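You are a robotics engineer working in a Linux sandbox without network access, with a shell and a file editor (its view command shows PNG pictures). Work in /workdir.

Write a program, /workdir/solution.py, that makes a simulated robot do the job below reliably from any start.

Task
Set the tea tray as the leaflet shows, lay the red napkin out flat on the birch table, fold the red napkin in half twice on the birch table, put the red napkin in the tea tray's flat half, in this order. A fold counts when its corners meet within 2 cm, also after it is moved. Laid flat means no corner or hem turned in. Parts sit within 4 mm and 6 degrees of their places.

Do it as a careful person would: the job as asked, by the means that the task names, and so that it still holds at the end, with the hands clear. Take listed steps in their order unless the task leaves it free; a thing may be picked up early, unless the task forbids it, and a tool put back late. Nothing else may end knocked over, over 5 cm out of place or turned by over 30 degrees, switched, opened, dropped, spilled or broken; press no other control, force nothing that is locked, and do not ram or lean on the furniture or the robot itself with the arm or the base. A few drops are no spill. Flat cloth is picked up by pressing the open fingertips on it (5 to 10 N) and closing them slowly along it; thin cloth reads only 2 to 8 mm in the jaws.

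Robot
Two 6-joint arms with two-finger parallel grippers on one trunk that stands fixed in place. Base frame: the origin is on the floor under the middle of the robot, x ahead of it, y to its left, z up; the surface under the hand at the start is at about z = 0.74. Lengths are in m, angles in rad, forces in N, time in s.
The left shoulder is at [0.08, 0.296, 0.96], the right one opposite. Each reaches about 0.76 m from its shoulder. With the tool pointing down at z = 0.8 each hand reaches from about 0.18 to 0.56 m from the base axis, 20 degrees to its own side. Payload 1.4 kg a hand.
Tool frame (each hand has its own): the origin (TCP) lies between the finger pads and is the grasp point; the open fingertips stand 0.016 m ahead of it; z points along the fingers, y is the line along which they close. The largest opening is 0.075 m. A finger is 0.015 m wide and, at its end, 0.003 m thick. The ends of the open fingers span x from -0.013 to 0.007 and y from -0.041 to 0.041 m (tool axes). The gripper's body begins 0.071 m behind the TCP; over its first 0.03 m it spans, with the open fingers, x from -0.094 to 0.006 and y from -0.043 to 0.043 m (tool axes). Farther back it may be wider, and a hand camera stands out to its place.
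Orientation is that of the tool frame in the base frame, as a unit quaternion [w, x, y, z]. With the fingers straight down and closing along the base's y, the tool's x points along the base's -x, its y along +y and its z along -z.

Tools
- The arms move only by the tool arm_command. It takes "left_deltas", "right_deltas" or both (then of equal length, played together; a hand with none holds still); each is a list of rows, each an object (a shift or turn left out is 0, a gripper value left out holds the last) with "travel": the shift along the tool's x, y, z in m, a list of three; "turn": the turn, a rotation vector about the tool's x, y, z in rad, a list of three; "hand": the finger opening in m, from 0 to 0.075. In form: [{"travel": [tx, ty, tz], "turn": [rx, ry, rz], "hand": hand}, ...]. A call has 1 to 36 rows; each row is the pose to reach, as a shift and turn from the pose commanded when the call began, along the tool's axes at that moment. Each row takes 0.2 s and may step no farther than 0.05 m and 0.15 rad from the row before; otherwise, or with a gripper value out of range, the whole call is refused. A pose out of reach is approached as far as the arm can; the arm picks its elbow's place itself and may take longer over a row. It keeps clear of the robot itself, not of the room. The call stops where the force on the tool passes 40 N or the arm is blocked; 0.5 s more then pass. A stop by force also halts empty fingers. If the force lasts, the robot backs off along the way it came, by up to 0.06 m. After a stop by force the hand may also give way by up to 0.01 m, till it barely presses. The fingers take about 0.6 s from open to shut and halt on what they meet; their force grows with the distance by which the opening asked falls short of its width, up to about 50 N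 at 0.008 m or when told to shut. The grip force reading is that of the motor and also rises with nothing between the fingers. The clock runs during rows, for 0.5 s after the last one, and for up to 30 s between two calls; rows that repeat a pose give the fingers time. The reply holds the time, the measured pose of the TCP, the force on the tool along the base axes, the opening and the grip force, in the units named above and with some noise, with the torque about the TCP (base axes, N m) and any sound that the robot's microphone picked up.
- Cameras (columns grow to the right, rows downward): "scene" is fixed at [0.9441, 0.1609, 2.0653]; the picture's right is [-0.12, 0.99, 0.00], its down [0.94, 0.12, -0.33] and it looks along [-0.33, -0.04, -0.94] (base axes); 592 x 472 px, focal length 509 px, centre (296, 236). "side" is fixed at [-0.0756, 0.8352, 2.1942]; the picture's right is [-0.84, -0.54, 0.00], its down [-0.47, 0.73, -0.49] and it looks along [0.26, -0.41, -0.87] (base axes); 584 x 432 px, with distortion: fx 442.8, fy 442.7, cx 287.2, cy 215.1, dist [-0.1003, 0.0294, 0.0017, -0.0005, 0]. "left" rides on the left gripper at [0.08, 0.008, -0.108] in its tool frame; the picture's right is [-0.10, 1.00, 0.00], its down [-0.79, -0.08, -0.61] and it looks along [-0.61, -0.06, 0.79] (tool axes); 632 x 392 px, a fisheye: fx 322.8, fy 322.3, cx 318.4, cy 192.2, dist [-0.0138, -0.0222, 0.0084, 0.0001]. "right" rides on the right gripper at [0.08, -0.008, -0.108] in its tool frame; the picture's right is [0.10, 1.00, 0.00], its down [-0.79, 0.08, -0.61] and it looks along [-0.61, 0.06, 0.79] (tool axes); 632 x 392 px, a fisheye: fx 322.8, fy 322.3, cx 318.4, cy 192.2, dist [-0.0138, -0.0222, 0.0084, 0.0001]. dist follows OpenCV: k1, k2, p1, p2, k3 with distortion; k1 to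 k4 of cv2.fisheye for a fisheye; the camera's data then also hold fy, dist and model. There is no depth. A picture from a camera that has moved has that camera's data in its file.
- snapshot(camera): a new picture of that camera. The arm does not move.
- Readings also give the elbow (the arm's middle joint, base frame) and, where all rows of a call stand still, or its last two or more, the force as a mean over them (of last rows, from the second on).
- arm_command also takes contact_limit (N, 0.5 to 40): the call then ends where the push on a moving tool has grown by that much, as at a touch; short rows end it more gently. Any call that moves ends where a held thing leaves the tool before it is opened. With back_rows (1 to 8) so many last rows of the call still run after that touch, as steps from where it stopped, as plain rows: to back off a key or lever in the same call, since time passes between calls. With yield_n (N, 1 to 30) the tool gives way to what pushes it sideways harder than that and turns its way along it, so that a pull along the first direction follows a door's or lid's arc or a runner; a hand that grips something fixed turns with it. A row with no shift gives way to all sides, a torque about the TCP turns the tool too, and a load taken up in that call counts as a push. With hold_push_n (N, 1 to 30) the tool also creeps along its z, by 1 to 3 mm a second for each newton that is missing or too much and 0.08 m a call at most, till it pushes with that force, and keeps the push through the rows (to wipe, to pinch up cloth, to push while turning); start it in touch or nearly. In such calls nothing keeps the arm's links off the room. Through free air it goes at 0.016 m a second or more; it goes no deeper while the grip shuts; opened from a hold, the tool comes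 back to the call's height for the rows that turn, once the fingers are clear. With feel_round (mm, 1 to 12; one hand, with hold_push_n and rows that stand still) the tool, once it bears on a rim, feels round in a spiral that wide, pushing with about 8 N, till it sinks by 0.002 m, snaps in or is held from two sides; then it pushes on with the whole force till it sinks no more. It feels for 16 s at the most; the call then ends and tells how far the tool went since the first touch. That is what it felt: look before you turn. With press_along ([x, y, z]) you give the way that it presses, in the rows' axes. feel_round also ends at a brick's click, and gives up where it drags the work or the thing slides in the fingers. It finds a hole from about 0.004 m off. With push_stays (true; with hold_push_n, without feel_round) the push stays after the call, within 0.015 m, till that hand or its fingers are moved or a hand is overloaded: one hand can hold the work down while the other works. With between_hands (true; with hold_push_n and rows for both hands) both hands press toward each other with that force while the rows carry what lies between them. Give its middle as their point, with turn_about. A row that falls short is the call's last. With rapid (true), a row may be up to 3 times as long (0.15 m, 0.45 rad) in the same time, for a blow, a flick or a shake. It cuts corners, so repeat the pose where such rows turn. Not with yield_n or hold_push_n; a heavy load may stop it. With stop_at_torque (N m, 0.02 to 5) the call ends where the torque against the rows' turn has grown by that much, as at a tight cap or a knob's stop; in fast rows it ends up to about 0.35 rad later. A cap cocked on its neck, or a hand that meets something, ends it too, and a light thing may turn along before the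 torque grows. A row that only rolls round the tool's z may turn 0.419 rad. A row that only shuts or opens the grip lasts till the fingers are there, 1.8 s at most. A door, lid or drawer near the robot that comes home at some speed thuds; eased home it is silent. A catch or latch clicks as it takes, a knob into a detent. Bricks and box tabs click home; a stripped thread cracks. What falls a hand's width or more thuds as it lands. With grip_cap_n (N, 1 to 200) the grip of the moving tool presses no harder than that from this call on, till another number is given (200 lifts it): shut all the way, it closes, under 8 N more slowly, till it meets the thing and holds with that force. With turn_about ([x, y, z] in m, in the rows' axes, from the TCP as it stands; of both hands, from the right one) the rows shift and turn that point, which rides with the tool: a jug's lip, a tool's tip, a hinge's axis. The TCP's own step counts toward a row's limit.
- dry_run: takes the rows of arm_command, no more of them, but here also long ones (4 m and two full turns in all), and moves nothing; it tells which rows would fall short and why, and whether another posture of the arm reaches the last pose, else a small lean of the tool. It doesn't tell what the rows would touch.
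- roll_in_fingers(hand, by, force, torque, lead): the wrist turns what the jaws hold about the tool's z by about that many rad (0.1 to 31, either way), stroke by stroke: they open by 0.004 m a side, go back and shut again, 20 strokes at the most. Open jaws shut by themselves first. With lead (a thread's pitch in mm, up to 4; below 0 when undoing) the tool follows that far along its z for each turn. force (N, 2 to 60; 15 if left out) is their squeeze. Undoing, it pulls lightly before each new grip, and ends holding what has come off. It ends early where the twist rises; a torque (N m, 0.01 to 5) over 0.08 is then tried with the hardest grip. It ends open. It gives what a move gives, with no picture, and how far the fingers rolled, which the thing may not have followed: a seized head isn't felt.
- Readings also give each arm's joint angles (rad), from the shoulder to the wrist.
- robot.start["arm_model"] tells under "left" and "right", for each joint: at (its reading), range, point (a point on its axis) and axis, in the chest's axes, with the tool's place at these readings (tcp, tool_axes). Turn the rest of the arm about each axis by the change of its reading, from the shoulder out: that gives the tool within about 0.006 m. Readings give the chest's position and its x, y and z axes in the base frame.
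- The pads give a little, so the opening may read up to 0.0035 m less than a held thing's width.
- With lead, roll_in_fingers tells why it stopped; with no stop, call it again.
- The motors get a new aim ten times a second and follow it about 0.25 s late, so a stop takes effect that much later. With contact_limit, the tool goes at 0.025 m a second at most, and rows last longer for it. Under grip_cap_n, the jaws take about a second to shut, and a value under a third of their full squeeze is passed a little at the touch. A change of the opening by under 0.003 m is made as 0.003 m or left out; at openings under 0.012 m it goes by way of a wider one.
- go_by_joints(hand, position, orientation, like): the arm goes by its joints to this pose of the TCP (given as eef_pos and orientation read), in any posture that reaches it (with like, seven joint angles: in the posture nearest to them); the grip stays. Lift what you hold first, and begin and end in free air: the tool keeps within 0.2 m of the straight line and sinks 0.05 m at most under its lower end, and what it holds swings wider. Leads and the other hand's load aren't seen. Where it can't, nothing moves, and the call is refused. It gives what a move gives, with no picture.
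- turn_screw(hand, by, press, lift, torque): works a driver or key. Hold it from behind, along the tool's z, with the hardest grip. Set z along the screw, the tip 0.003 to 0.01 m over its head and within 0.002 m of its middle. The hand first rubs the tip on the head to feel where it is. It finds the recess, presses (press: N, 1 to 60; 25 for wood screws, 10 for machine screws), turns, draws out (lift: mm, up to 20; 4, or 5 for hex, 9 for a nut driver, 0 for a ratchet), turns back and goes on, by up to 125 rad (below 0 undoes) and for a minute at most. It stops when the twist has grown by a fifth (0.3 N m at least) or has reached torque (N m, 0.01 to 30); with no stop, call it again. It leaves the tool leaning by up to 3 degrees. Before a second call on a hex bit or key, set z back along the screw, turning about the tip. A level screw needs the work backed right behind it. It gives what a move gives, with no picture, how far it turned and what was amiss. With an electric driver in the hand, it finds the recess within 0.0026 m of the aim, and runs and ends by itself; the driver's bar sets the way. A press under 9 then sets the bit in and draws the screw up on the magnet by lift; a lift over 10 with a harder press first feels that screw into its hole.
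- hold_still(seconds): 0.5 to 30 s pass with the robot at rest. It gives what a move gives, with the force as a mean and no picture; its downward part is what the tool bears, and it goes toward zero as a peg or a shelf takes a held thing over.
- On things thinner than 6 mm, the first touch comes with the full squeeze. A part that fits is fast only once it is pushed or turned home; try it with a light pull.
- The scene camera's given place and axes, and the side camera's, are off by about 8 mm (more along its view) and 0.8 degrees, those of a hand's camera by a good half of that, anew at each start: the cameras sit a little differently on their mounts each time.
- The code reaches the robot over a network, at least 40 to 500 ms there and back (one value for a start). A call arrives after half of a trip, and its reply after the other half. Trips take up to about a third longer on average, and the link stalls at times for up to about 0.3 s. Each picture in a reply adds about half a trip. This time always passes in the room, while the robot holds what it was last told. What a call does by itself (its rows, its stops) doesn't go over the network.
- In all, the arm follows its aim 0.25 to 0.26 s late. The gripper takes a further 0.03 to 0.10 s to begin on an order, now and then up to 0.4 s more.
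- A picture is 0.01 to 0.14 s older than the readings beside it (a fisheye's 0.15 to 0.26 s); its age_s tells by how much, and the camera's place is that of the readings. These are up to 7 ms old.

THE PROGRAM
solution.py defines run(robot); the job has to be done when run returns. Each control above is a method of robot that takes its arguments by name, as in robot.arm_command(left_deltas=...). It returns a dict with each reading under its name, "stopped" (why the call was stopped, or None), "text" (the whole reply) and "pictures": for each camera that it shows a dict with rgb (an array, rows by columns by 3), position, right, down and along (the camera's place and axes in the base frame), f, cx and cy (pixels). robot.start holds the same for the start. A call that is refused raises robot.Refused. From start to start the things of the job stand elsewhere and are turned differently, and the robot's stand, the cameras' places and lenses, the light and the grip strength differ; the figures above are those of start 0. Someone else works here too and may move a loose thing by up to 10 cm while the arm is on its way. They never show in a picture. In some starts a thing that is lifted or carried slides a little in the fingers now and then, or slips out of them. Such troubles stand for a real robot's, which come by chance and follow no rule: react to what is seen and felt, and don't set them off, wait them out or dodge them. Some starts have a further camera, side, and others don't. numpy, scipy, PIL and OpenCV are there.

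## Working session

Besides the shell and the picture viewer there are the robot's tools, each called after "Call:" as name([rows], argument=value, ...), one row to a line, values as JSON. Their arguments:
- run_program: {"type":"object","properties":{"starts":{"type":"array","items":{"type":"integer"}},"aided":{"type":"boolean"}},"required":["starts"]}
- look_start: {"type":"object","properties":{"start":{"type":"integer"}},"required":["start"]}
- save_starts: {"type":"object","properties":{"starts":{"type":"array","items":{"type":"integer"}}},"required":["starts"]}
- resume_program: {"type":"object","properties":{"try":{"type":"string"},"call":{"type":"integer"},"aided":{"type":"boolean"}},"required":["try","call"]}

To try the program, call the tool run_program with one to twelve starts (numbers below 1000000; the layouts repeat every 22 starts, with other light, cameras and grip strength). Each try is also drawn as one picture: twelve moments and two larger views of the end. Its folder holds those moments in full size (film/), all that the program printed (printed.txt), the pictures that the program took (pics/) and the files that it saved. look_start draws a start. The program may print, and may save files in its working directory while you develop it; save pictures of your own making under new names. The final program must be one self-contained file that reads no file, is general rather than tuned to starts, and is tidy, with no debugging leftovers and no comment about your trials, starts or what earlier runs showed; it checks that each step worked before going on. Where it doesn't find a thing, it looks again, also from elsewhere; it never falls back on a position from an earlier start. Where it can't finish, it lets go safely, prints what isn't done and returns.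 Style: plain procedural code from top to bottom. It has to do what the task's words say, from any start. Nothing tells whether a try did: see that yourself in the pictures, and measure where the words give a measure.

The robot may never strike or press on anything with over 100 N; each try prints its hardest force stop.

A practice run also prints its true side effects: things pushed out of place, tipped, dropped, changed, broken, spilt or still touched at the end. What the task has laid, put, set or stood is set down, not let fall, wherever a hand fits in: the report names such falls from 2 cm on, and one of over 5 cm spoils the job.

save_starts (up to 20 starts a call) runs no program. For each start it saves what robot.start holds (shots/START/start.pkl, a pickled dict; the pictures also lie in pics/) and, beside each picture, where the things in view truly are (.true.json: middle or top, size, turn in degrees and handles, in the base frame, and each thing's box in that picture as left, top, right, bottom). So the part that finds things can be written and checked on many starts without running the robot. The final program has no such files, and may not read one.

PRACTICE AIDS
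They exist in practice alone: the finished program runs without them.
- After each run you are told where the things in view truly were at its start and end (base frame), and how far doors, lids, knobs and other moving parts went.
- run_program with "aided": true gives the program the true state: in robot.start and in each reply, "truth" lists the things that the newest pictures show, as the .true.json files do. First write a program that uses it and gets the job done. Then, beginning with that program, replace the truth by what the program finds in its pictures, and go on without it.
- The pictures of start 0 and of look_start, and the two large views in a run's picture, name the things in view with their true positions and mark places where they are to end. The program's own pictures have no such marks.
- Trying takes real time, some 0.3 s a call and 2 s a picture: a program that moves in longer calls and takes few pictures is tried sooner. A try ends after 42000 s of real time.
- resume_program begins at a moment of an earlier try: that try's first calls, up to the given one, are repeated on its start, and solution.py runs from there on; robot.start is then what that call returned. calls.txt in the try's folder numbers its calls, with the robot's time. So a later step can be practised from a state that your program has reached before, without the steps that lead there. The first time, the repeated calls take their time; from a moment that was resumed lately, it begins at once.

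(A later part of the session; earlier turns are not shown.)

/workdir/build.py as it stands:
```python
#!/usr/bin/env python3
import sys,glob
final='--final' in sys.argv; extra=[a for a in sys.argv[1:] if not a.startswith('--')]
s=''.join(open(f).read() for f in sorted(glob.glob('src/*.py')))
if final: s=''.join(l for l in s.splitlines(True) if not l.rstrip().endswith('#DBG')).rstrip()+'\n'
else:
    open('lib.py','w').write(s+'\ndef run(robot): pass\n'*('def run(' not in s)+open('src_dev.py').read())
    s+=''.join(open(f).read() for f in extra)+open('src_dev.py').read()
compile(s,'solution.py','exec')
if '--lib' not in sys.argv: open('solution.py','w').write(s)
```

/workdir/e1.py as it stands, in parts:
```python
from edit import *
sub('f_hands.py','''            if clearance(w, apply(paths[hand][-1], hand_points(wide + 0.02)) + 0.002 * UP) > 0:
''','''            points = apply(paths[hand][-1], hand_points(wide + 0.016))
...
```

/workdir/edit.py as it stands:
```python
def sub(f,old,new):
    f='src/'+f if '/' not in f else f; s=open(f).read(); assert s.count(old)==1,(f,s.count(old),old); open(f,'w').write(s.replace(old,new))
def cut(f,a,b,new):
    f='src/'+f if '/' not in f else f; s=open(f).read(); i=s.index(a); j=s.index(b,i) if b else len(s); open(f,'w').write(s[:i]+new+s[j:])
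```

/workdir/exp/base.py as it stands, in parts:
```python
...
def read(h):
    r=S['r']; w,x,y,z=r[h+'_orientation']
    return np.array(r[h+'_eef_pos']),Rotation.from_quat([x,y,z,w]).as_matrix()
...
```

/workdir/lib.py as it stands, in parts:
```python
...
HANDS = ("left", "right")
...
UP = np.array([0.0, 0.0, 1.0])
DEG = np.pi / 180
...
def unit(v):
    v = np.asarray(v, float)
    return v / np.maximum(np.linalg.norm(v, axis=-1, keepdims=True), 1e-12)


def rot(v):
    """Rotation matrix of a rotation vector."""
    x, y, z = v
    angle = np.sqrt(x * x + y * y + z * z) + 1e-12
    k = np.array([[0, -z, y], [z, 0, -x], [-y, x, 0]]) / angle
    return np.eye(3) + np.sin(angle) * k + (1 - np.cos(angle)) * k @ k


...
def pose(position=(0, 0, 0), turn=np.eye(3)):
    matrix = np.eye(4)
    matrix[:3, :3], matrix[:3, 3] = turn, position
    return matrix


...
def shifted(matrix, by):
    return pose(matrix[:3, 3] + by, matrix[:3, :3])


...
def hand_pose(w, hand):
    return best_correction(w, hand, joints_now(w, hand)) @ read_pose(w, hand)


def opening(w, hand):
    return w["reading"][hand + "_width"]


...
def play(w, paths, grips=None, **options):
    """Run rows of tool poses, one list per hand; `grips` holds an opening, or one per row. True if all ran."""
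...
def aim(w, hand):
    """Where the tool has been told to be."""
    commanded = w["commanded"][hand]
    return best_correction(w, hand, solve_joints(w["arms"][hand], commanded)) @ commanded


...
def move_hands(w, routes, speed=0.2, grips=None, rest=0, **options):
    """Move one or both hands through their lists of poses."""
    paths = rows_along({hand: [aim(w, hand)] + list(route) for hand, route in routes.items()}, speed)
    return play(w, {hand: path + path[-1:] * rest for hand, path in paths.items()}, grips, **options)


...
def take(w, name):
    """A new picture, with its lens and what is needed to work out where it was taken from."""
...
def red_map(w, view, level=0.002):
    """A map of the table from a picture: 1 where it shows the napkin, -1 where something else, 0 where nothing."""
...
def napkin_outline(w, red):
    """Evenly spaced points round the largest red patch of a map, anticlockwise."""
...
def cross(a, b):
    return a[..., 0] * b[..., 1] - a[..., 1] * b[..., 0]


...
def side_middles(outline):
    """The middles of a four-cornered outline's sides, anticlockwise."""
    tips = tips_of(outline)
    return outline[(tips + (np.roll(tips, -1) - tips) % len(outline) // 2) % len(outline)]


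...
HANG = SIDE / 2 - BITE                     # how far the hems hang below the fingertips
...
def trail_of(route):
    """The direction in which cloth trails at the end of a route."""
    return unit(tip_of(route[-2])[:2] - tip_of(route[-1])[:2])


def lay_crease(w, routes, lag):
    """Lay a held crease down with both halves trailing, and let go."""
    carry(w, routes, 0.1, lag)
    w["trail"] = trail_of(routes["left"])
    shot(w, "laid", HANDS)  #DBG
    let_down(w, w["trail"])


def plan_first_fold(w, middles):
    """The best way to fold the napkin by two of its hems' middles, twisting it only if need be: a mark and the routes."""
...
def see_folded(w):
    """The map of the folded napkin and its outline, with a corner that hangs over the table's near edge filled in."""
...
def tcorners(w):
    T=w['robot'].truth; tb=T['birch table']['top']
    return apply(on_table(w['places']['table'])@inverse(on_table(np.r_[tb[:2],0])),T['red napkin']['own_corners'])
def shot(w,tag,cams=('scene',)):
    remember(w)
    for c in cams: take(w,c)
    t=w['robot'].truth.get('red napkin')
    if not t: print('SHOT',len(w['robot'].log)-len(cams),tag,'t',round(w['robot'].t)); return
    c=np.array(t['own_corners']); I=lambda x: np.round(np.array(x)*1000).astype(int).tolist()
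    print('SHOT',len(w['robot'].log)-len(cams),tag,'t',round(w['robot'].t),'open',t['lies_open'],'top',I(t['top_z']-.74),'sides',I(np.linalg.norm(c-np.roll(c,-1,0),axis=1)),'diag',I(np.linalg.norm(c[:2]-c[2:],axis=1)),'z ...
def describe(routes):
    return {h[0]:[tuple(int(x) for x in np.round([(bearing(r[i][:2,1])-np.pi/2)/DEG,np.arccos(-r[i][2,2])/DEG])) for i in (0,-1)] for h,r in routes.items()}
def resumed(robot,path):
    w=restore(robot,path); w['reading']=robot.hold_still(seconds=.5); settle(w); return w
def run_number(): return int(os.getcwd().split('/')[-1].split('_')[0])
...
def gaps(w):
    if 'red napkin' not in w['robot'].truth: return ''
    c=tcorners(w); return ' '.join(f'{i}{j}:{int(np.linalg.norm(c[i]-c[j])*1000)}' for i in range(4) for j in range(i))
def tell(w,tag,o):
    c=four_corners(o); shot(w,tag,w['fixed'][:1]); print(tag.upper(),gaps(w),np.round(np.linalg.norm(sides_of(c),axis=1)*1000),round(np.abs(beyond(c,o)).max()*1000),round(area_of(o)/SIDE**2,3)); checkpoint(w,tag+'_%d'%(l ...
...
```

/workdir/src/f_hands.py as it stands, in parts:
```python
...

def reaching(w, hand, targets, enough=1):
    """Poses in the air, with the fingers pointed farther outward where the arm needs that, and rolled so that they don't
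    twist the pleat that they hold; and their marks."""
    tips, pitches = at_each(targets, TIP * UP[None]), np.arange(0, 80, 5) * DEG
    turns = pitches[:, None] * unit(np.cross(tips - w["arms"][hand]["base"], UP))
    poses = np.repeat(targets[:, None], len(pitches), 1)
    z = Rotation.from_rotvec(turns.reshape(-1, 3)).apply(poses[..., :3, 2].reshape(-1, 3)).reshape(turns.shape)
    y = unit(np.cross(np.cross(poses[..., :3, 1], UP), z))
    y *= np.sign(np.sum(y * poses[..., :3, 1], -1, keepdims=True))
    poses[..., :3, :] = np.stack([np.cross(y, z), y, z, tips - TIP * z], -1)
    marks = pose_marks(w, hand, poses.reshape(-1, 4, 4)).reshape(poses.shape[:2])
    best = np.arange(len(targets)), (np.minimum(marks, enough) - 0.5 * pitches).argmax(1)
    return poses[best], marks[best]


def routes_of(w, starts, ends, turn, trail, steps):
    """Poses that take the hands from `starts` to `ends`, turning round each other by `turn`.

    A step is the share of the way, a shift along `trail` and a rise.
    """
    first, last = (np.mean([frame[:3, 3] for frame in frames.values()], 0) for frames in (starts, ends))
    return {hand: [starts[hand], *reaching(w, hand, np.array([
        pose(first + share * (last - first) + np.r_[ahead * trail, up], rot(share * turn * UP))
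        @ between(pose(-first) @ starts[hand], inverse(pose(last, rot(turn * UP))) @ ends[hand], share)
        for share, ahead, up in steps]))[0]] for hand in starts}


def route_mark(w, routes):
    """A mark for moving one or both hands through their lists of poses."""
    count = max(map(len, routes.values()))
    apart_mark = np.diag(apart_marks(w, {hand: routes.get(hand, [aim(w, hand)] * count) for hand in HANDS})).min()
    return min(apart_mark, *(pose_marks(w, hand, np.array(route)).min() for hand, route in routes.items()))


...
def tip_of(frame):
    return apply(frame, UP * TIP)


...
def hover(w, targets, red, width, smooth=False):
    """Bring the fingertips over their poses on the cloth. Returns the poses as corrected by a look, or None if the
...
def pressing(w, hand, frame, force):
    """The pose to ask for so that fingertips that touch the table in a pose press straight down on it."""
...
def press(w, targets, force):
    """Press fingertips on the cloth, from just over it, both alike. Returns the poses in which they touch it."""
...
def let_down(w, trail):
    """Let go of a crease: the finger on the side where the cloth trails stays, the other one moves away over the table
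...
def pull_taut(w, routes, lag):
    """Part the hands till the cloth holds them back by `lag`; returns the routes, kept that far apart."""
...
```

Call:
resume_program(try="123_start360", call=502, aided=true)

```text
start 360: the program ran to its end; ended at 924 s after 53 calls; force stops 0; side effects: none; picture: runs/134_start360/film.png
truly, at the start (base frame, m): wooden tea tray middle [0.56, 0.23, 0.751], turned -90.0 degrees; tea cup middle [0.343, 0.505, 0.781], turned -78.0 degrees; mint tea tin middle [0.381, 0.192, 0.778], turned 75.0 degrees; sugar pot middle [0.308, 0.122, 0.766], turned 0.0 degrees; tea infuser middle [0.395, 0.366, 0.775], turned -42.0 degrees; cup lid middle [0.365, 0.27, 0.763], turned -90.0 degrees; sugar pot lid middle [0.365, 0.027, 0.757], turned -90.0 degrees; red napkin middle [0.475, -0.334, 0.758], its own corners [[0.541, -0.241, 0.759], [0.506, -0.34, 0.74], [0.488, -0.467, 0.741], [0.382, -0.24, 0.741]], 34% lying open; birch table top [0.68, 0.07, 0.74], turned -90.0 degrees; tea tray's flat half top [0.56, 0.154, 0.745], turned -90.0 degrees; drying board middle [0.365, 0.24, 0.744], turned -90.0 degrees
truly, at the end (base frame, m): wooden tea tray middle [0.56, 0.23, 0.751], turned -90.0 degrees; tea cup middle [0.507, 0.334, 0.781], turned -107.0 degrees; mint tea tin middle [0.613, 0.369, 0.775], turned 101.0 degrees; sugar pot middle [0.612, 0.29, 0.767], turned 65.0 degrees; tea infuser middle [0.507, 0.333, 0.8], turned -49.0 degrees; cup lid middle [0.506, 0.333, 0.835], turned -80.0 degrees; sugar pot lid middle [0.612, 0.289, 0.791], turned -48.0 degrees; red napkin middle [0.433, -0.097, 0.742], its own corners [[0.606, -0.107, 0.741], [0.315, -0.208, 0.746], [0.297, -0.214, 0.741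], [0.604, -0.131, 0.741]], 53% lying open; birch table top [0.68, 0.07, 0.74], turned -90.0 degrees; tea tray's flat half top [0.56, 0.154, 0.745], turned -90.0 degrees; moisture meter middle [0.3, -0.717, 0.91], turned 90.0 degrees; copper watering jug middle [0.088, -0.781, 0.962], turned -70.0 degrees; drying board middle [0.365, 0.24, 0.744], turned -90.0 degrees
{'e': 0.005, 'off': 0.004, 'at': 0.016, 'again': 0.008}  l [155. 159.] w0.0546 z-1 r [153. 158.] w0.0546 z1  l [139. 136.] w0.0018 z1 r [137. 137.] w0.0018 z2 10:308 20:327 21:19 30:24 31:299 32:318
```

```bash
cd /workdir && python3 t128.py 132,133,134; python3 t127.py 132,134,123_start341,123_start347,123_start351 hang,laid 0.7
```

```text
132 360  -21  -8, -21   1,|  85  22   0,  35 -10   1,|  36   8   1,  32 -14  -0,| [ 26   8  0] [  6  19  5] far 199 top 21 tray  0 [ 0.14 -0.11] -75
133 360  -21  -8, -21  -0,|  85  22   1,  35 -11   1,|  36   7   1,  33 -14  -0,| [ 21   7  0] [  2  18  5] far 198 top 19 tray  0 [ 0.14 -0.11] -75
134 360  -21  -8, -21  -0,|  85  22   1,  36  -9   1,|  36   8   2,  32 -14  -0,| [ 23   8  0] [  1  19  5] far 201 top 20 tray  0 [ 0.14 -0.11] -75
```

View /workdir/v/a.png

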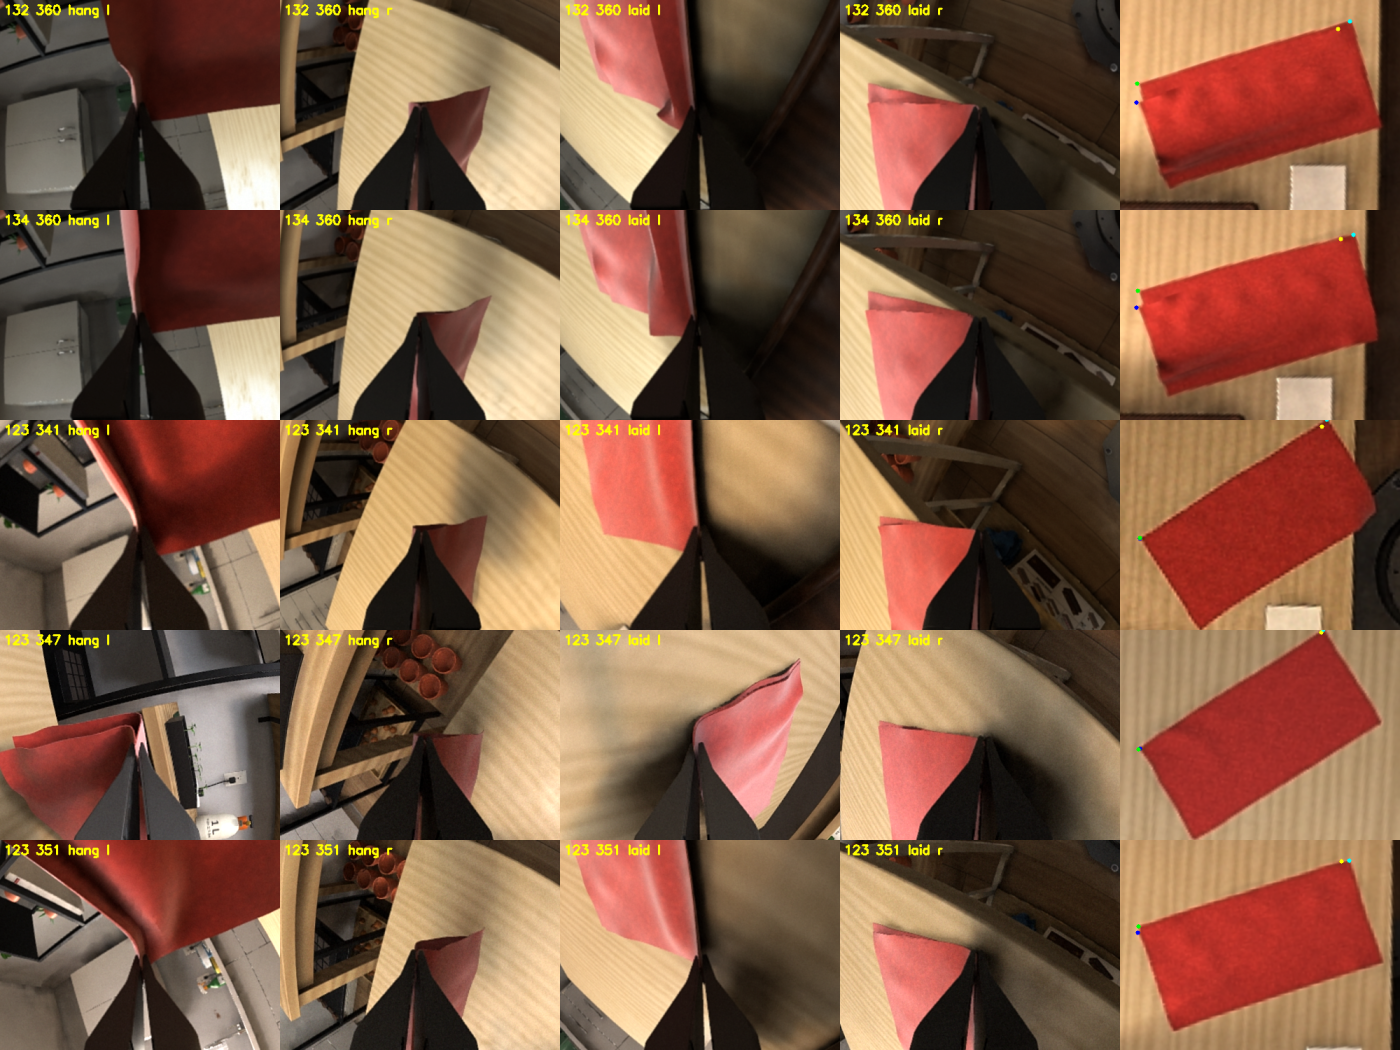

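```bash
cd /workdir && python3 - <<'EOF'
from edit import *
old=open('src_bak20/f_hands.py').read(); a=old.index('def reaching('); b=old.index('def routes_of(')
cut('f_hands.py','def reaching(','def routes_of(',old[a:b])
EOF
cat > exp/q3.py <<'EOF'
VARIANTS={135:{},136:dict(roll=-.4),137:dict(roll=1.),138:dict(early=1),139:dict(path=[(1,1),(.8,.93),(.6,.84),(.35,.5),(.12,.12),(0,0)]),140:dict(path=[(1,1),(.8,.7),(.6,.42),(.35,.2),(.12,.06),(0,0)])}
def stagger(w,tag):
    c=tcorners(w); s=''
    for h in HANDS:
        t=tip_of(hand_pose(w,h)); d=np.linalg.norm(c-t,axis=1); o=np.sort(np.argsort(d)[:2]); s+=f' {h[0]} {np.round(d[o]*1000)} w{opening(w,h)} z{(t[2]-.74)*1000:.0f}'
    print(tag,s); return s
def run(robot):
    V=VARIANTS[run_number()]; W=V.get('W',.055); w=resumed(robot,'/workdir/runs/123_start360/w_flat5.pkl')
    red=red_map(w,take(w,'scene')); outline=napkin_outline(w,red)
    mark,routes=plan_first_fold(w,side_middles(outline)); print(mark,describe(routes))
    if 'path' in V:
        for h in HANDS:
            end=routes[h][-1]; far=np.r_[trail_of(routes[h])*V.get('far',.2),0]
            routes[h][-6:]=reaching(w,h,np.array([shifted(end,a*far+b*HANG*UP) for a,b in V['path']]))[0]
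    if 'roll' in V:
        for i in range(3,len(routes['left'])-1):
            f=routes['left'][i]; al=unit(tip_of(f)-tip_of(routes['right'][i])); k=max(0,np.arccos(-f[2,2])-40*DEG)*V['roll']
            y=f[:3,1]*np.sign(f[2,1]); routes['left'][i]=f@pose(turn=rot(UP*k*np.sign(np.cross(f[:3,2],y)@al)))
    print('mark',route_mark(w,routes))
    targets=hover(w,{h:r[0] for h,r in routes.items()},red,W,True)
    touching=press(w,targets,8); pressed={h:(aim(w,h),opening(w,h)) for h in targets}
    for x in np.linspace(W,.016,6)[1:]:
        play(w,{h:[f] for h,(f,_) in pressed.items()},{h:x for h in pressed},grip_cap_n=200)
    move_hands(w,{h:[shifted(f,.004*UP)] for h,f in touching.items()},.03,rest=2)
    play(w,{h:[aim(w,h)] for h in HANDS},{h:.008 for h in pressed})
    move_hands(w,{h:[pressing(w,h,f,3)] for h,f in touching.items()},.03,rest=1)
    for x in (0,0): play(w,{h:[aim(w,h)] for h in HANDS},{h:x for h in pressed})
    out=stagger(w,'shut')
    move_hands(w,{h:[shifted(f,.004*UP)] for h,f in touching.items()},.05)
    if 'early' in V:
        move_hands(w,{h:r[1:4] for h,r in routes.items()},.1,rest=2)
        routes=pull_taut(w,{h:r[4:] for h,r in routes.items()},.012); shot(w,'hang',HANDS)
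        move_hands(w,routes,.1,rest=2); w['trail']=trail_of(routes['left']); shot(w,'laid',HANDS); let_down(w,w['trail'])
    else: lay_crease(w,routes,V.get('lag',.012))
    red,outline=see_folded(w); tell(w,'fold1',outline); print(V,out,gaps(w),file=sys.__stdout__)
EOF
./build.py exp/q3.py
```

```text
(no output)
```

Call:
resume_program(try="123_start360", call=502, aided=true)

```text
start 360: the program ran to its end; ended at 921 s after 46 calls; force stops 0; side effects: none; picture: runs/135_start360/film.png
truly, at the start (base frame, m): wooden tea tray middle [0.56, 0.23, 0.751], turned -90.0 degrees; tea cup middle [0.343, 0.505, 0.781], turned -78.0 degrees; mint tea tin middle [0.381, 0.192, 0.778], turned 75.0 degrees; sugar pot middle [0.308, 0.122, 0.766], turned 0.0 degrees; tea infuser middle [0.395, 0.366, 0.775], turned -42.0 degrees; cup lid middle [0.365, 0.27, 0.763], turned -90.0 degrees; sugar pot lid middle [0.365, 0.027, 0.757], turned -90.0 degrees; red napkin middle [0.475, -0.334, 0.758], its own corners [[0.541, -0.241, 0.759], [0.506, -0.34, 0.74], [0.488, -0.467, 0.741], [0.382, -0.24, 0.741]], 34% lying open; birch table top [0.68, 0.07, 0.74], turned -90.0 degrees; tea tray's flat half top [0.56, 0.154, 0.745], turned -90.0 degrees; drying board middle [0.365, 0.24, 0.744], turned -90.0 degrees
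truly, at the end (base frame, m): wooden tea tray middle [0.56, 0.23, 0.751], turned -90.0 degrees; tea cup middle [0.507, 0.334, 0.781], turned -107.0 degrees; mint tea tin middle [0.613, 0.369, 0.775], turned 101.0 degrees; sugar pot middle [0.612, 0.29, 0.767], turned 65.0 degrees; tea infuser middle [0.507, 0.333, 0.8], turned -49.0 degrees; cup lid middle [0.506, 0.333, 0.835], turned -80.0 degrees; sugar pot lid middle [0.612, 0.289, 0.791], turned -48.0 degrees; red napkin middle [0.475, -0.096, 0.742], its own corners [[0.646, -0.106, 0.742], [0.355, -0.205, 0.746], [0.342, -0.216, 0.741], [0.646, -0.126, 0.741]], 53% lying open; birch table top [0.68, 0.07, 0.74], turned -90.0 degrees; tea tray's flat half top [0.56, 0.154, 0.745], turned -90.0 degrees; moisture meter middle [0.3, -0.717, 0.91], turned 90.0 degrees; copper watering jug middle [0.088, -0.781, 0.962], turned -70.0 degrees; drying board middle [0.365, 0.24, 0.744], turned -90.0 degrees
{}  l [142. 133.] w0.0018 z2 r [136. 134.] w0.0018 z1 10:307 20:323 21:17 30:20 31:301 32:317
```

Call:
resume_program(try="123_start360", call=502, aided=true)

```text
start 360: the program ran to its end; ended at 922 s after 47 calls; force stops 0; side effects: none; picture: runs/136_start360/film.png
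truly, at the start (base frame, m): wooden tea tray middle [0.56, 0.23, 0.751], turned -90.0 degrees; tea cup middle [0.343, 0.505, 0.781], turned -78.0 degrees; mint tea tin middle [0.381, 0.192, 0.778], turned 75.0 degrees; sugar pot middle [0.308, 0.122, 0.766], turned 0.0 degrees; tea infuser middle [0.395, 0.366, 0.775], turned -42.0 degrees; cup lid middle [0.365, 0.27, 0.763], turned -90.0 degrees; sugar pot lid middle [0.365, 0.027, 0.757], turned -90.0 degrees; red napkin middle [0.475, -0.334, 0.758], its own corners [[0.541, -0.241, 0.759], [0.506, -0.34, 0.74], [0.488, -0.467, 0.741], [0.382, -0.24, 0.741]], 34% lying open; birch table top [0.68, 0.07, 0.74], turned -90.0 degrees; tea tray's flat half top [0.56, 0.154, 0.745], turned -90.0 degrees; drying board middle [0.365, 0.24, 0.744], turned -90.0 degrees
truly, at the end (base frame, m): wooden tea tray middle [0.56, 0.23, 0.751], turned -90.0 degrees; tea cup middle [0.507, 0.334, 0.781], turned -107.0 degrees; mint tea tin middle [0.613, 0.369, 0.775], turned 101.0 degrees; sugar pot middle [0.612, 0.29, 0.767], turned 65.0 degrees; tea infuser middle [0.507, 0.333, 0.8], turned -49.0 degrees; cup lid middle [0.506, 0.333, 0.835], turned -80.0 degrees; sugar pot lid middle [0.612, 0.289, 0.791], turned -48.0 degrees; red napkin middle [0.459, -0.099, 0.741], its own corners [[0.632, -0.119, 0.741], [0.337, -0.209, 0.746], [0.325, -0.215, 0.741], [0.631, -0.128, 0.741]], 52% lying open; birch table top [0.68, 0.07, 0.74], turned -90.0 degrees; tea tray's flat half top [0.56, 0.154, 0.745], turned -90.0 degrees; moisture meter middle [0.3, -0.717, 0.91], turned 90.0 degrees; copper watering jug middle [0.088, -0.781, 0.962], turned -70.0 degrees; drying board middle [0.365, 0.24, 0.744], turned -90.0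 degrees; soaking bowl middle [-0.12, -0.73, 0.928], turned 90.0 degrees
{'roll': -0.4}  l [142. 132.] w0.0021 z2 r [137. 136.] w0.0018 z1 10:308 20:321 21:14 30:9 31:304 32:318
```

Call:
resume_program(try="123_start360", call=502, aided=true)

```text
start 360: the program ran to its end; ended at 924 s after 51 calls; force stops 0; side effects: none; picture: runs/137_start360/film.png
truly, at the start (base frame, m): wooden tea tray middle [0.56, 0.23, 0.751], turned -90.0 degrees; tea cup middle [0.343, 0.505, 0.781], turned -78.0 degrees; mint tea tin middle [0.381, 0.192, 0.778], turned 75.0 degrees; sugar pot middle [0.308, 0.122, 0.766], turned 0.0 degrees; tea infuser middle [0.395, 0.366, 0.775], turned -42.0 degrees; cup lid middle [0.365, 0.27, 0.763], turned -90.0 degrees; sugar pot lid middle [0.365, 0.027, 0.757], turned -90.0 degrees; red napkin middle [0.475, -0.334, 0.758], its own corners [[0.541, -0.241, 0.759], [0.506, -0.34, 0.74], [0.488, -0.467, 0.741], [0.382, -0.24, 0.741]], 34% lying open; birch table top [0.68, 0.07, 0.74], turned -90.0 degrees; tea tray's flat half top [0.56, 0.154, 0.745], turned -90.0 degrees; drying board middle [0.365, 0.24, 0.744], turned -90.0 degrees
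truly, at the end (base frame, m): wooden tea tray middle [0.56, 0.23, 0.751], turned -90.0 degrees; tea cup middle [0.507, 0.334, 0.781], turned -107.0 degrees; mint tea tin middle [0.613, 0.37, 0.775], turned 101.0 degrees; sugar pot middle [0.612, 0.29, 0.767], turned 65.0 degrees; tea infuser middle [0.507, 0.334, 0.8], turned -49.0 degrees; cup lid middle [0.506, 0.333, 0.835], turned -80.0 degrees; sugar pot lid middle [0.612, 0.29, 0.791], turned -48.0 degrees; red napkin middle [0.468, -0.085, 0.742], its own corners [[0.64, -0.092, 0.741], [0.352, -0.198, 0.746], [0.338, -0.209, 0.741], [0.64, -0.112, 0.741]], 53% lying open; birch table top [0.68, 0.07, 0.74], turned -90.0 degrees; tea tray's flat half top [0.56, 0.154, 0.745], turned -90.0 degrees; moisture meter middle [0.3, -0.717, 0.91], turned 90.0 degrees; copper watering jug middle [0.088, -0.781, 0.962], turned -70.0 degrees; drying board middle [0.365, 0.24, 0.744], turned -90.0 degrees
{'roll': 1.0}  l [141. 133.] w0.0018 z2 r [138. 136.] w0.0018 z1 10:306 20:323 21:18 30:20 31:300 32:317
```

Call:
resume_program(try="123_start360", call=502, aided=true)

```text
start 360: the program ran to its end; ended at 920 s after 47 calls; force stops 0; side effects: none; picture: runs/138_start360/film.png
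truly, at the start (base frame, m): wooden tea tray middle [0.56, 0.23, 0.751], turned -90.0 degrees; tea cup middle [0.343, 0.505, 0.781], turned -78.0 degrees; mint tea tin middle [0.381, 0.192, 0.778], turned 75.0 degrees; sugar pot middle [0.308, 0.122, 0.766], turned 0.0 degrees; tea infuser middle [0.395, 0.366, 0.775], turned -42.0 degrees; cup lid middle [0.365, 0.27, 0.763], turned -90.0 degrees; sugar pot lid middle [0.365, 0.027, 0.757], turned -90.0 degrees; red napkin middle [0.475, -0.334, 0.758], its own corners [[0.541, -0.241, 0.759], [0.506, -0.34, 0.74], [0.488, -0.467, 0.741], [0.382, -0.24, 0.741]], 34% lying open; birch table top [0.68, 0.07, 0.74], turned -90.0 degrees; tea tray's flat half top [0.56, 0.154, 0.745], turned -90.0 degrees; drying board middle [0.365, 0.24, 0.744], turned -90.0 degrees
truly, at the end (base frame, m): wooden tea tray middle [0.56, 0.23, 0.751], turned -90.0 degrees; tea cup middle [0.507, 0.334, 0.781], turned -107.0 degrees; mint tea tin middle [0.613, 0.369, 0.775], turned 101.0 degrees; sugar pot middle [0.612, 0.29, 0.767], turned 65.0 degrees; tea infuser middle [0.507, 0.333, 0.8], turned -49.0 degrees; cup lid middle [0.506, 0.333, 0.835], turned -80.0 degrees; sugar pot lid middle [0.612, 0.289, 0.791], turned -48.0 degrees; red napkin middle [0.501, -0.247, 0.75], its own corners [[0.648, -0.214, 0.741], [0.393, -0.298, 0.741], [0.358, -0.281, 0.741], [0.643, -0.18, 0.741]], 40% lying open; birch table top [0.68, 0.07, 0.74], turned -90.0 degrees; tea tray's flat half top [0.56, 0.154, 0.745], turned -90.0 degrees; moisture meter middle [0.3, -0.717, 0.91], turned 90.0 degrees; copper watering jug middle [0.088, -0.781, 0.962], turned -70.0 degrees; drying board middle [0.365, 0.24, 0.744], turned -90.0 degrees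; soaking bowl middle [-0.12, -0.73, 0.928], turned 90.0 degrees
{'early': 1}  l [128. 128.] w0.0018 z1 r [138. 134.] w0.0018 z1 10:268 20:297 21:38 30:34 31:276 32:302
```

Call:
resume_program(try="123_start360", call=502, aided=true)

```text
start 360: the program ran to its end; ended at 925 s after 46 calls; force stops 0; side effects: none; picture: runs/139_start360/film.png
truly, at the start (base frame, m): wooden tea tray middle [0.56, 0.23, 0.751], turned -90.0 degrees; tea cup middle [0.343, 0.505, 0.781], turned -78.0 degrees; mint tea tin middle [0.381, 0.192, 0.778], turned 75.0 degrees; sugar pot middle [0.308, 0.122, 0.766], turned 0.0 degrees; tea infuser middle [0.395, 0.366, 0.775], turned -42.0 degrees; cup lid middle [0.365, 0.27, 0.763], turned -90.0 degrees; sugar pot lid middle [0.365, 0.027, 0.757], turned -90.0 degrees; red napkin middle [0.475, -0.334, 0.758], its own corners [[0.541, -0.241, 0.759], [0.506, -0.34, 0.74], [0.488, -0.467, 0.741], [0.382, -0.24, 0.741]], 34% lying open; birch table top [0.68, 0.07, 0.74], turned -90.0 degrees; tea tray's flat half top [0.56, 0.154, 0.745], turned -90.0 degrees; drying board middle [0.365, 0.24, 0.744], turned -90.0 degrees
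truly, at the end (base frame, m): wooden tea tray middle [0.56, 0.23, 0.751], turned -90.0 degrees; tea cup middle [0.507, 0.334, 0.781], turned -107.0 degrees; mint tea tin middle [0.613, 0.369, 0.775], turned 101.0 degrees; sugar pot middle [0.612, 0.29, 0.767], turned 65.0 degrees; tea infuser middle [0.507, 0.333, 0.8], turned -49.0 degrees; cup lid middle [0.506, 0.333, 0.835], turned -80.0 degrees; sugar pot lid middle [0.612, 0.289, 0.791], turned -48.0 degrees; red napkin middle [0.474, -0.093, 0.742], its own corners [[0.644, -0.112, 0.741], [0.354, -0.202, 0.746], [0.341, -0.214, 0.741], [0.645, -0.121, 0.741]], 53% lying open; birch table top [0.68, 0.07, 0.74], turned -90.0 degrees; tea tray's flat half top [0.56, 0.154, 0.745], turned -90.0 degrees; moisture meter middle [0.3, -0.717, 0.91], turned 90.0 degrees; copper watering jug middle [0.088, -0.781, 0.962], turned -70.0 degrees; drying board middle [0.365, 0.24, 0.744], turned -90.0 degrees
{'path': [(1, 1), (0.8, 0.93), (0.6, 0.84), (0.35, 0.5), (0.12, 0.12), (0, 0)]}  l [142. 132.] w0.0021 z1 r [134. 134.] w0.0021 z1 10:303 20:319 21:18 30:9 31:302 32:317
```

Call:
resume_program(try="123_start360", call=502, aided=true)

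```text
start 360: the program ran to its end; ended at 936 s after 50 calls; force stops 0; side effects: none; picture: runs/140_start360/film.png
truly, at the start (base frame, m): wooden tea tray middle [0.56, 0.23, 0.751], turned -90.0 degrees; tea cup middle [0.343, 0.505, 0.781], turned -78.0 degrees; mint tea tin middle [0.381, 0.192, 0.778], turned 75.0 degrees; sugar pot middle [0.308, 0.122, 0.766], turned 0.0 degrees; tea infuser middle [0.395, 0.366, 0.775], turned -42.0 degrees; cup lid middle [0.365, 0.27, 0.763], turned -90.0 degrees; sugar pot lid middle [0.365, 0.027, 0.757], turned -90.0 degrees; red napkin middle [0.475, -0.334, 0.758], its own corners [[0.541, -0.241, 0.759], [0.506, -0.34, 0.74], [0.488, -0.467, 0.741], [0.382, -0.24, 0.741]], 34% lying open; birch table top [0.68, 0.07, 0.74], turned -90.0 degrees; tea tray's flat half top [0.56, 0.154, 0.745], turned -90.0 degrees; drying board middle [0.365, 0.24, 0.744], turned -90.0 degrees
truly, at the end (base frame, m): wooden tea tray middle [0.56, 0.23, 0.751], turned -90.0 degrees; tea cup middle [0.507, 0.334, 0.781], turned -107.0 degrees; mint tea tin middle [0.613, 0.369, 0.775], turned 101.0 degrees; sugar pot middle [0.612, 0.29, 0.767], turned 65.0 degrees; tea infuser middle [0.507, 0.333, 0.8], turned -49.0 degrees; cup lid middle [0.506, 0.333, 0.835], turned -80.0 degrees; sugar pot lid middle [0.612, 0.289, 0.791], turned -48.0 degrees; red napkin middle [0.463, -0.094, 0.741], its own corners [[0.635, -0.107, 0.742], [0.341, -0.206, 0.746], [0.33, -0.212, 0.741], [0.635, -0.123, 0.741]], 52% lying open; birch table top [0.68, 0.07, 0.74], turned -90.0 degrees; tea tray's flat half top [0.56, 0.154, 0.745], turned -90.0 degrees; moisture meter middle [0.3, -0.717, 0.91], turned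 90.0 degrees; copper watering jug middle [0.088, -0.781, 0.962], turned -70.0 degrees; drying board middle [0.365, 0.24, 0.744], turned -90.0 degrees; soaking bowl middle [-0.12, -0.73, 0.928], turned 90.0 degrees
{'path': [(1, 1), (0.8, 0.7), (0.6, 0.42), (0.35, 0.2), (0.12, 0.06), (0, 0)]}  l [141. 134.] w0.0024 z1 r [134. 135.] w0.0018 z1 10:310 20:322 21:13 30:16 31:305 32:317
```

```bash
cd /workdir && python3 t128.py 135,136,137,138,139,140; grep -h "^mark\|taut" runs/13[5-9]_*/dbg.txt runs/140_*/dbg.txt | paste - -
```

```text
135 360  -21  -8, -10  -0,|  90  23 -24,  35  -9   1,|  40  12  -2,  35  -9   0,| [ 19   5  1] [  7  15  5] far 201 top 17 tray  0 [ 0.16 -0.1 ] -75
136 360  -21  -9, -11  -1,|  90  22 -41,  35  -7   1,|  40  11  -1,  36  -8   1,| [  8   3  0] [  3  13  5] far 200 top 12 tray  0 [ 0.16 -0.11] -75
137 360  -21  -8, -11   0,|  90  18  21,  36  -4  -1,|  38  12   5,  34 -11   1,| [ 19   5  0] [  7  16  5] far 207 top 19 tray  0 [ 0.14 -0.1 ] -75
138 360  -21  -8, -11  -0,|  26 -23  -2,   9  -9  -1,|  86  22 -21,  34  -7  -0,| [-34  -4  0] [-26  29  0] far  24 top 43 tray  0 [ 0.22 -0.29] -75
139 360  -21  -8, -11   0,|  90  23 -25,  35  -8   0,|  40  12  -1,  35  -9   0,| [  9   1  0] [  8  16  5] far 203 top 15 tray  0 [ 0.16 -0.1 ] -75
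140 360  -22  -8, -11  -0,|  90  23 -24,  35  -8   1,|  39  13  -1,  35  -9  -0,| [ 15   4  1] [  3  12  5] far 203 top 16 tray  0 [ 0.16 -0.1 ] -75
mark 0.05135856235105939	  taut 0 [309. 295. 299.]
mark 0.05135856235105939	  taut 1 [318. 290. 299.]
mark -0.3095957469071061	  taut 6 [301. 301. 299.]
mark 0.05135856235105939	  taut 2 [331. 315. 299.]
mark 0.05135856235105939	  taut 0 [304. 289. 299.]
mark 0.05135856235105939	  taut 0 [303. 290. 299.]
```

```bash
cd /workdir && cp -r src src_bak21 && wc -l src/*.py && cat exp/q3.py
```

```text
   282 src/a_base.py
   272 src/b_vision.py
   250 src/c_room.py
   755 src/d_parts.py
   155 src/e_cloth.py
   401 src/f_hands.py
   260 src/g_lay.py
   294 src/h_fold.py
   129 src/z_run.py
  2798 total
VARIANTS={135:{},136:dict(roll=-.4),137:dict(roll=1.),138:dict(early=1),139:dict(path=[(1,1),(.8,.93),(.6,.84),(.35,.5),(.12,.12),(0,0)]),140:dict(path=[(1,1),(.8,.7),(.6,.42),(.35,.2),(.12,.06),(0,0)])}
def stagger(w,tag):
    c=tcorners(w); s=''
    for h in HANDS:
        t=tip_of(hand_pose(w,h)); d=np.linalg.norm(c-t,axis=1); o=np.sort(np.argsort(d)[:2]); s+=f' {h[0]} {np.round(d[o]*1000)} w{opening(w,h)} z{(t[2]-.74)*1000:.0f}'
    print(tag,s); return s
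def run(robot):
    V=VARIANTS[run_number()]; W=V.get('W',.055); w=resumed(robot,'/workdir/runs/123_start360/w_flat5.pkl')
    red=red_map(w,take(w,'scene')); outline=napkin_outline(w,red)
    mark,routes=plan_first_fold(w,side_middles(outline)); print(mark,describe(routes))
    if 'path' in V:
        for h in HANDS:
            end=routes[h][-1]; far=np.r_[trail_of(routes[h])*V.get('far',.2),0]
            routes[h][-6:]=reaching(w,h,np.array([shifted(end,a*far+b*HANG*UP) for a,b in V['path']]))[0]
    if 'roll' in V:
        for i in range(3,len(routes['left'])-1):
            f=routes['left'][i]; al=unit(tip_of(f)-tip_of(routes['right'][i])); k=max(0,np.arccos(-f[2,2])-40*DEG)*V['roll']
            y=f[:3,1]*np.sign(f[2,1]); routes['left'][i]=f@pose(turn=rot(UP*k*np.sign(np.cross(f[:3,2],y)@al)))
    print('mark',route_mark(w,routes))
    targets=hover(w,{h:r[0] for h,r in routes.items()},red,W,True)
    touching=press(w,targets,8); pressed={h:(aim(w,h),opening(w,h)) for h in targets}
    for x in np.linspace(W,.016,6)[1:]:
        play(w,{h:[f] for h,(f,_) in pressed.items()},{h:x for h in pressed},grip_cap_n=200)
    move_hands(w,{h:[shifted(f,.004*UP)] for h,f in touching.items()},.03,rest=2)
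    play(w,{h:[aim(w,h)] for h in HANDS},{h:.008 for h in pressed})
    move_hands(w,{h:[pressing(w,h,f,3)] for h,f in touching.items()},.03,rest=1)
    for x in (0,0): play(w,{h:[aim(w,h)] for h in HANDS},{h:x for h in pressed})
    out=stagger(w,'shut')
    move_hands(w,{h:[shifted(f,.004*UP)] for h,f in touching.items()},.05)
    if 'early' in V:
        move_hands(w,{h:r[1:4] for h,r in routes.items()},.1,rest=2)
        routes=pull_taut(w,{h:r[4:] for h,r in routes.items()},.012); shot(w,'hang',HANDS)
        move_hands(w,routes,.1,rest=2); w['trail']=trail_of(routes['left']); shot(w,'laid',HANDS); let_down(w,w['trail'])
    else: lay_crease(w,routes,V.get('lag',.012))
    red,outline=see_folded(w); tell(w,'fold1',outline); print(V,out,gaps(w),file=sys.__stdout__)
```

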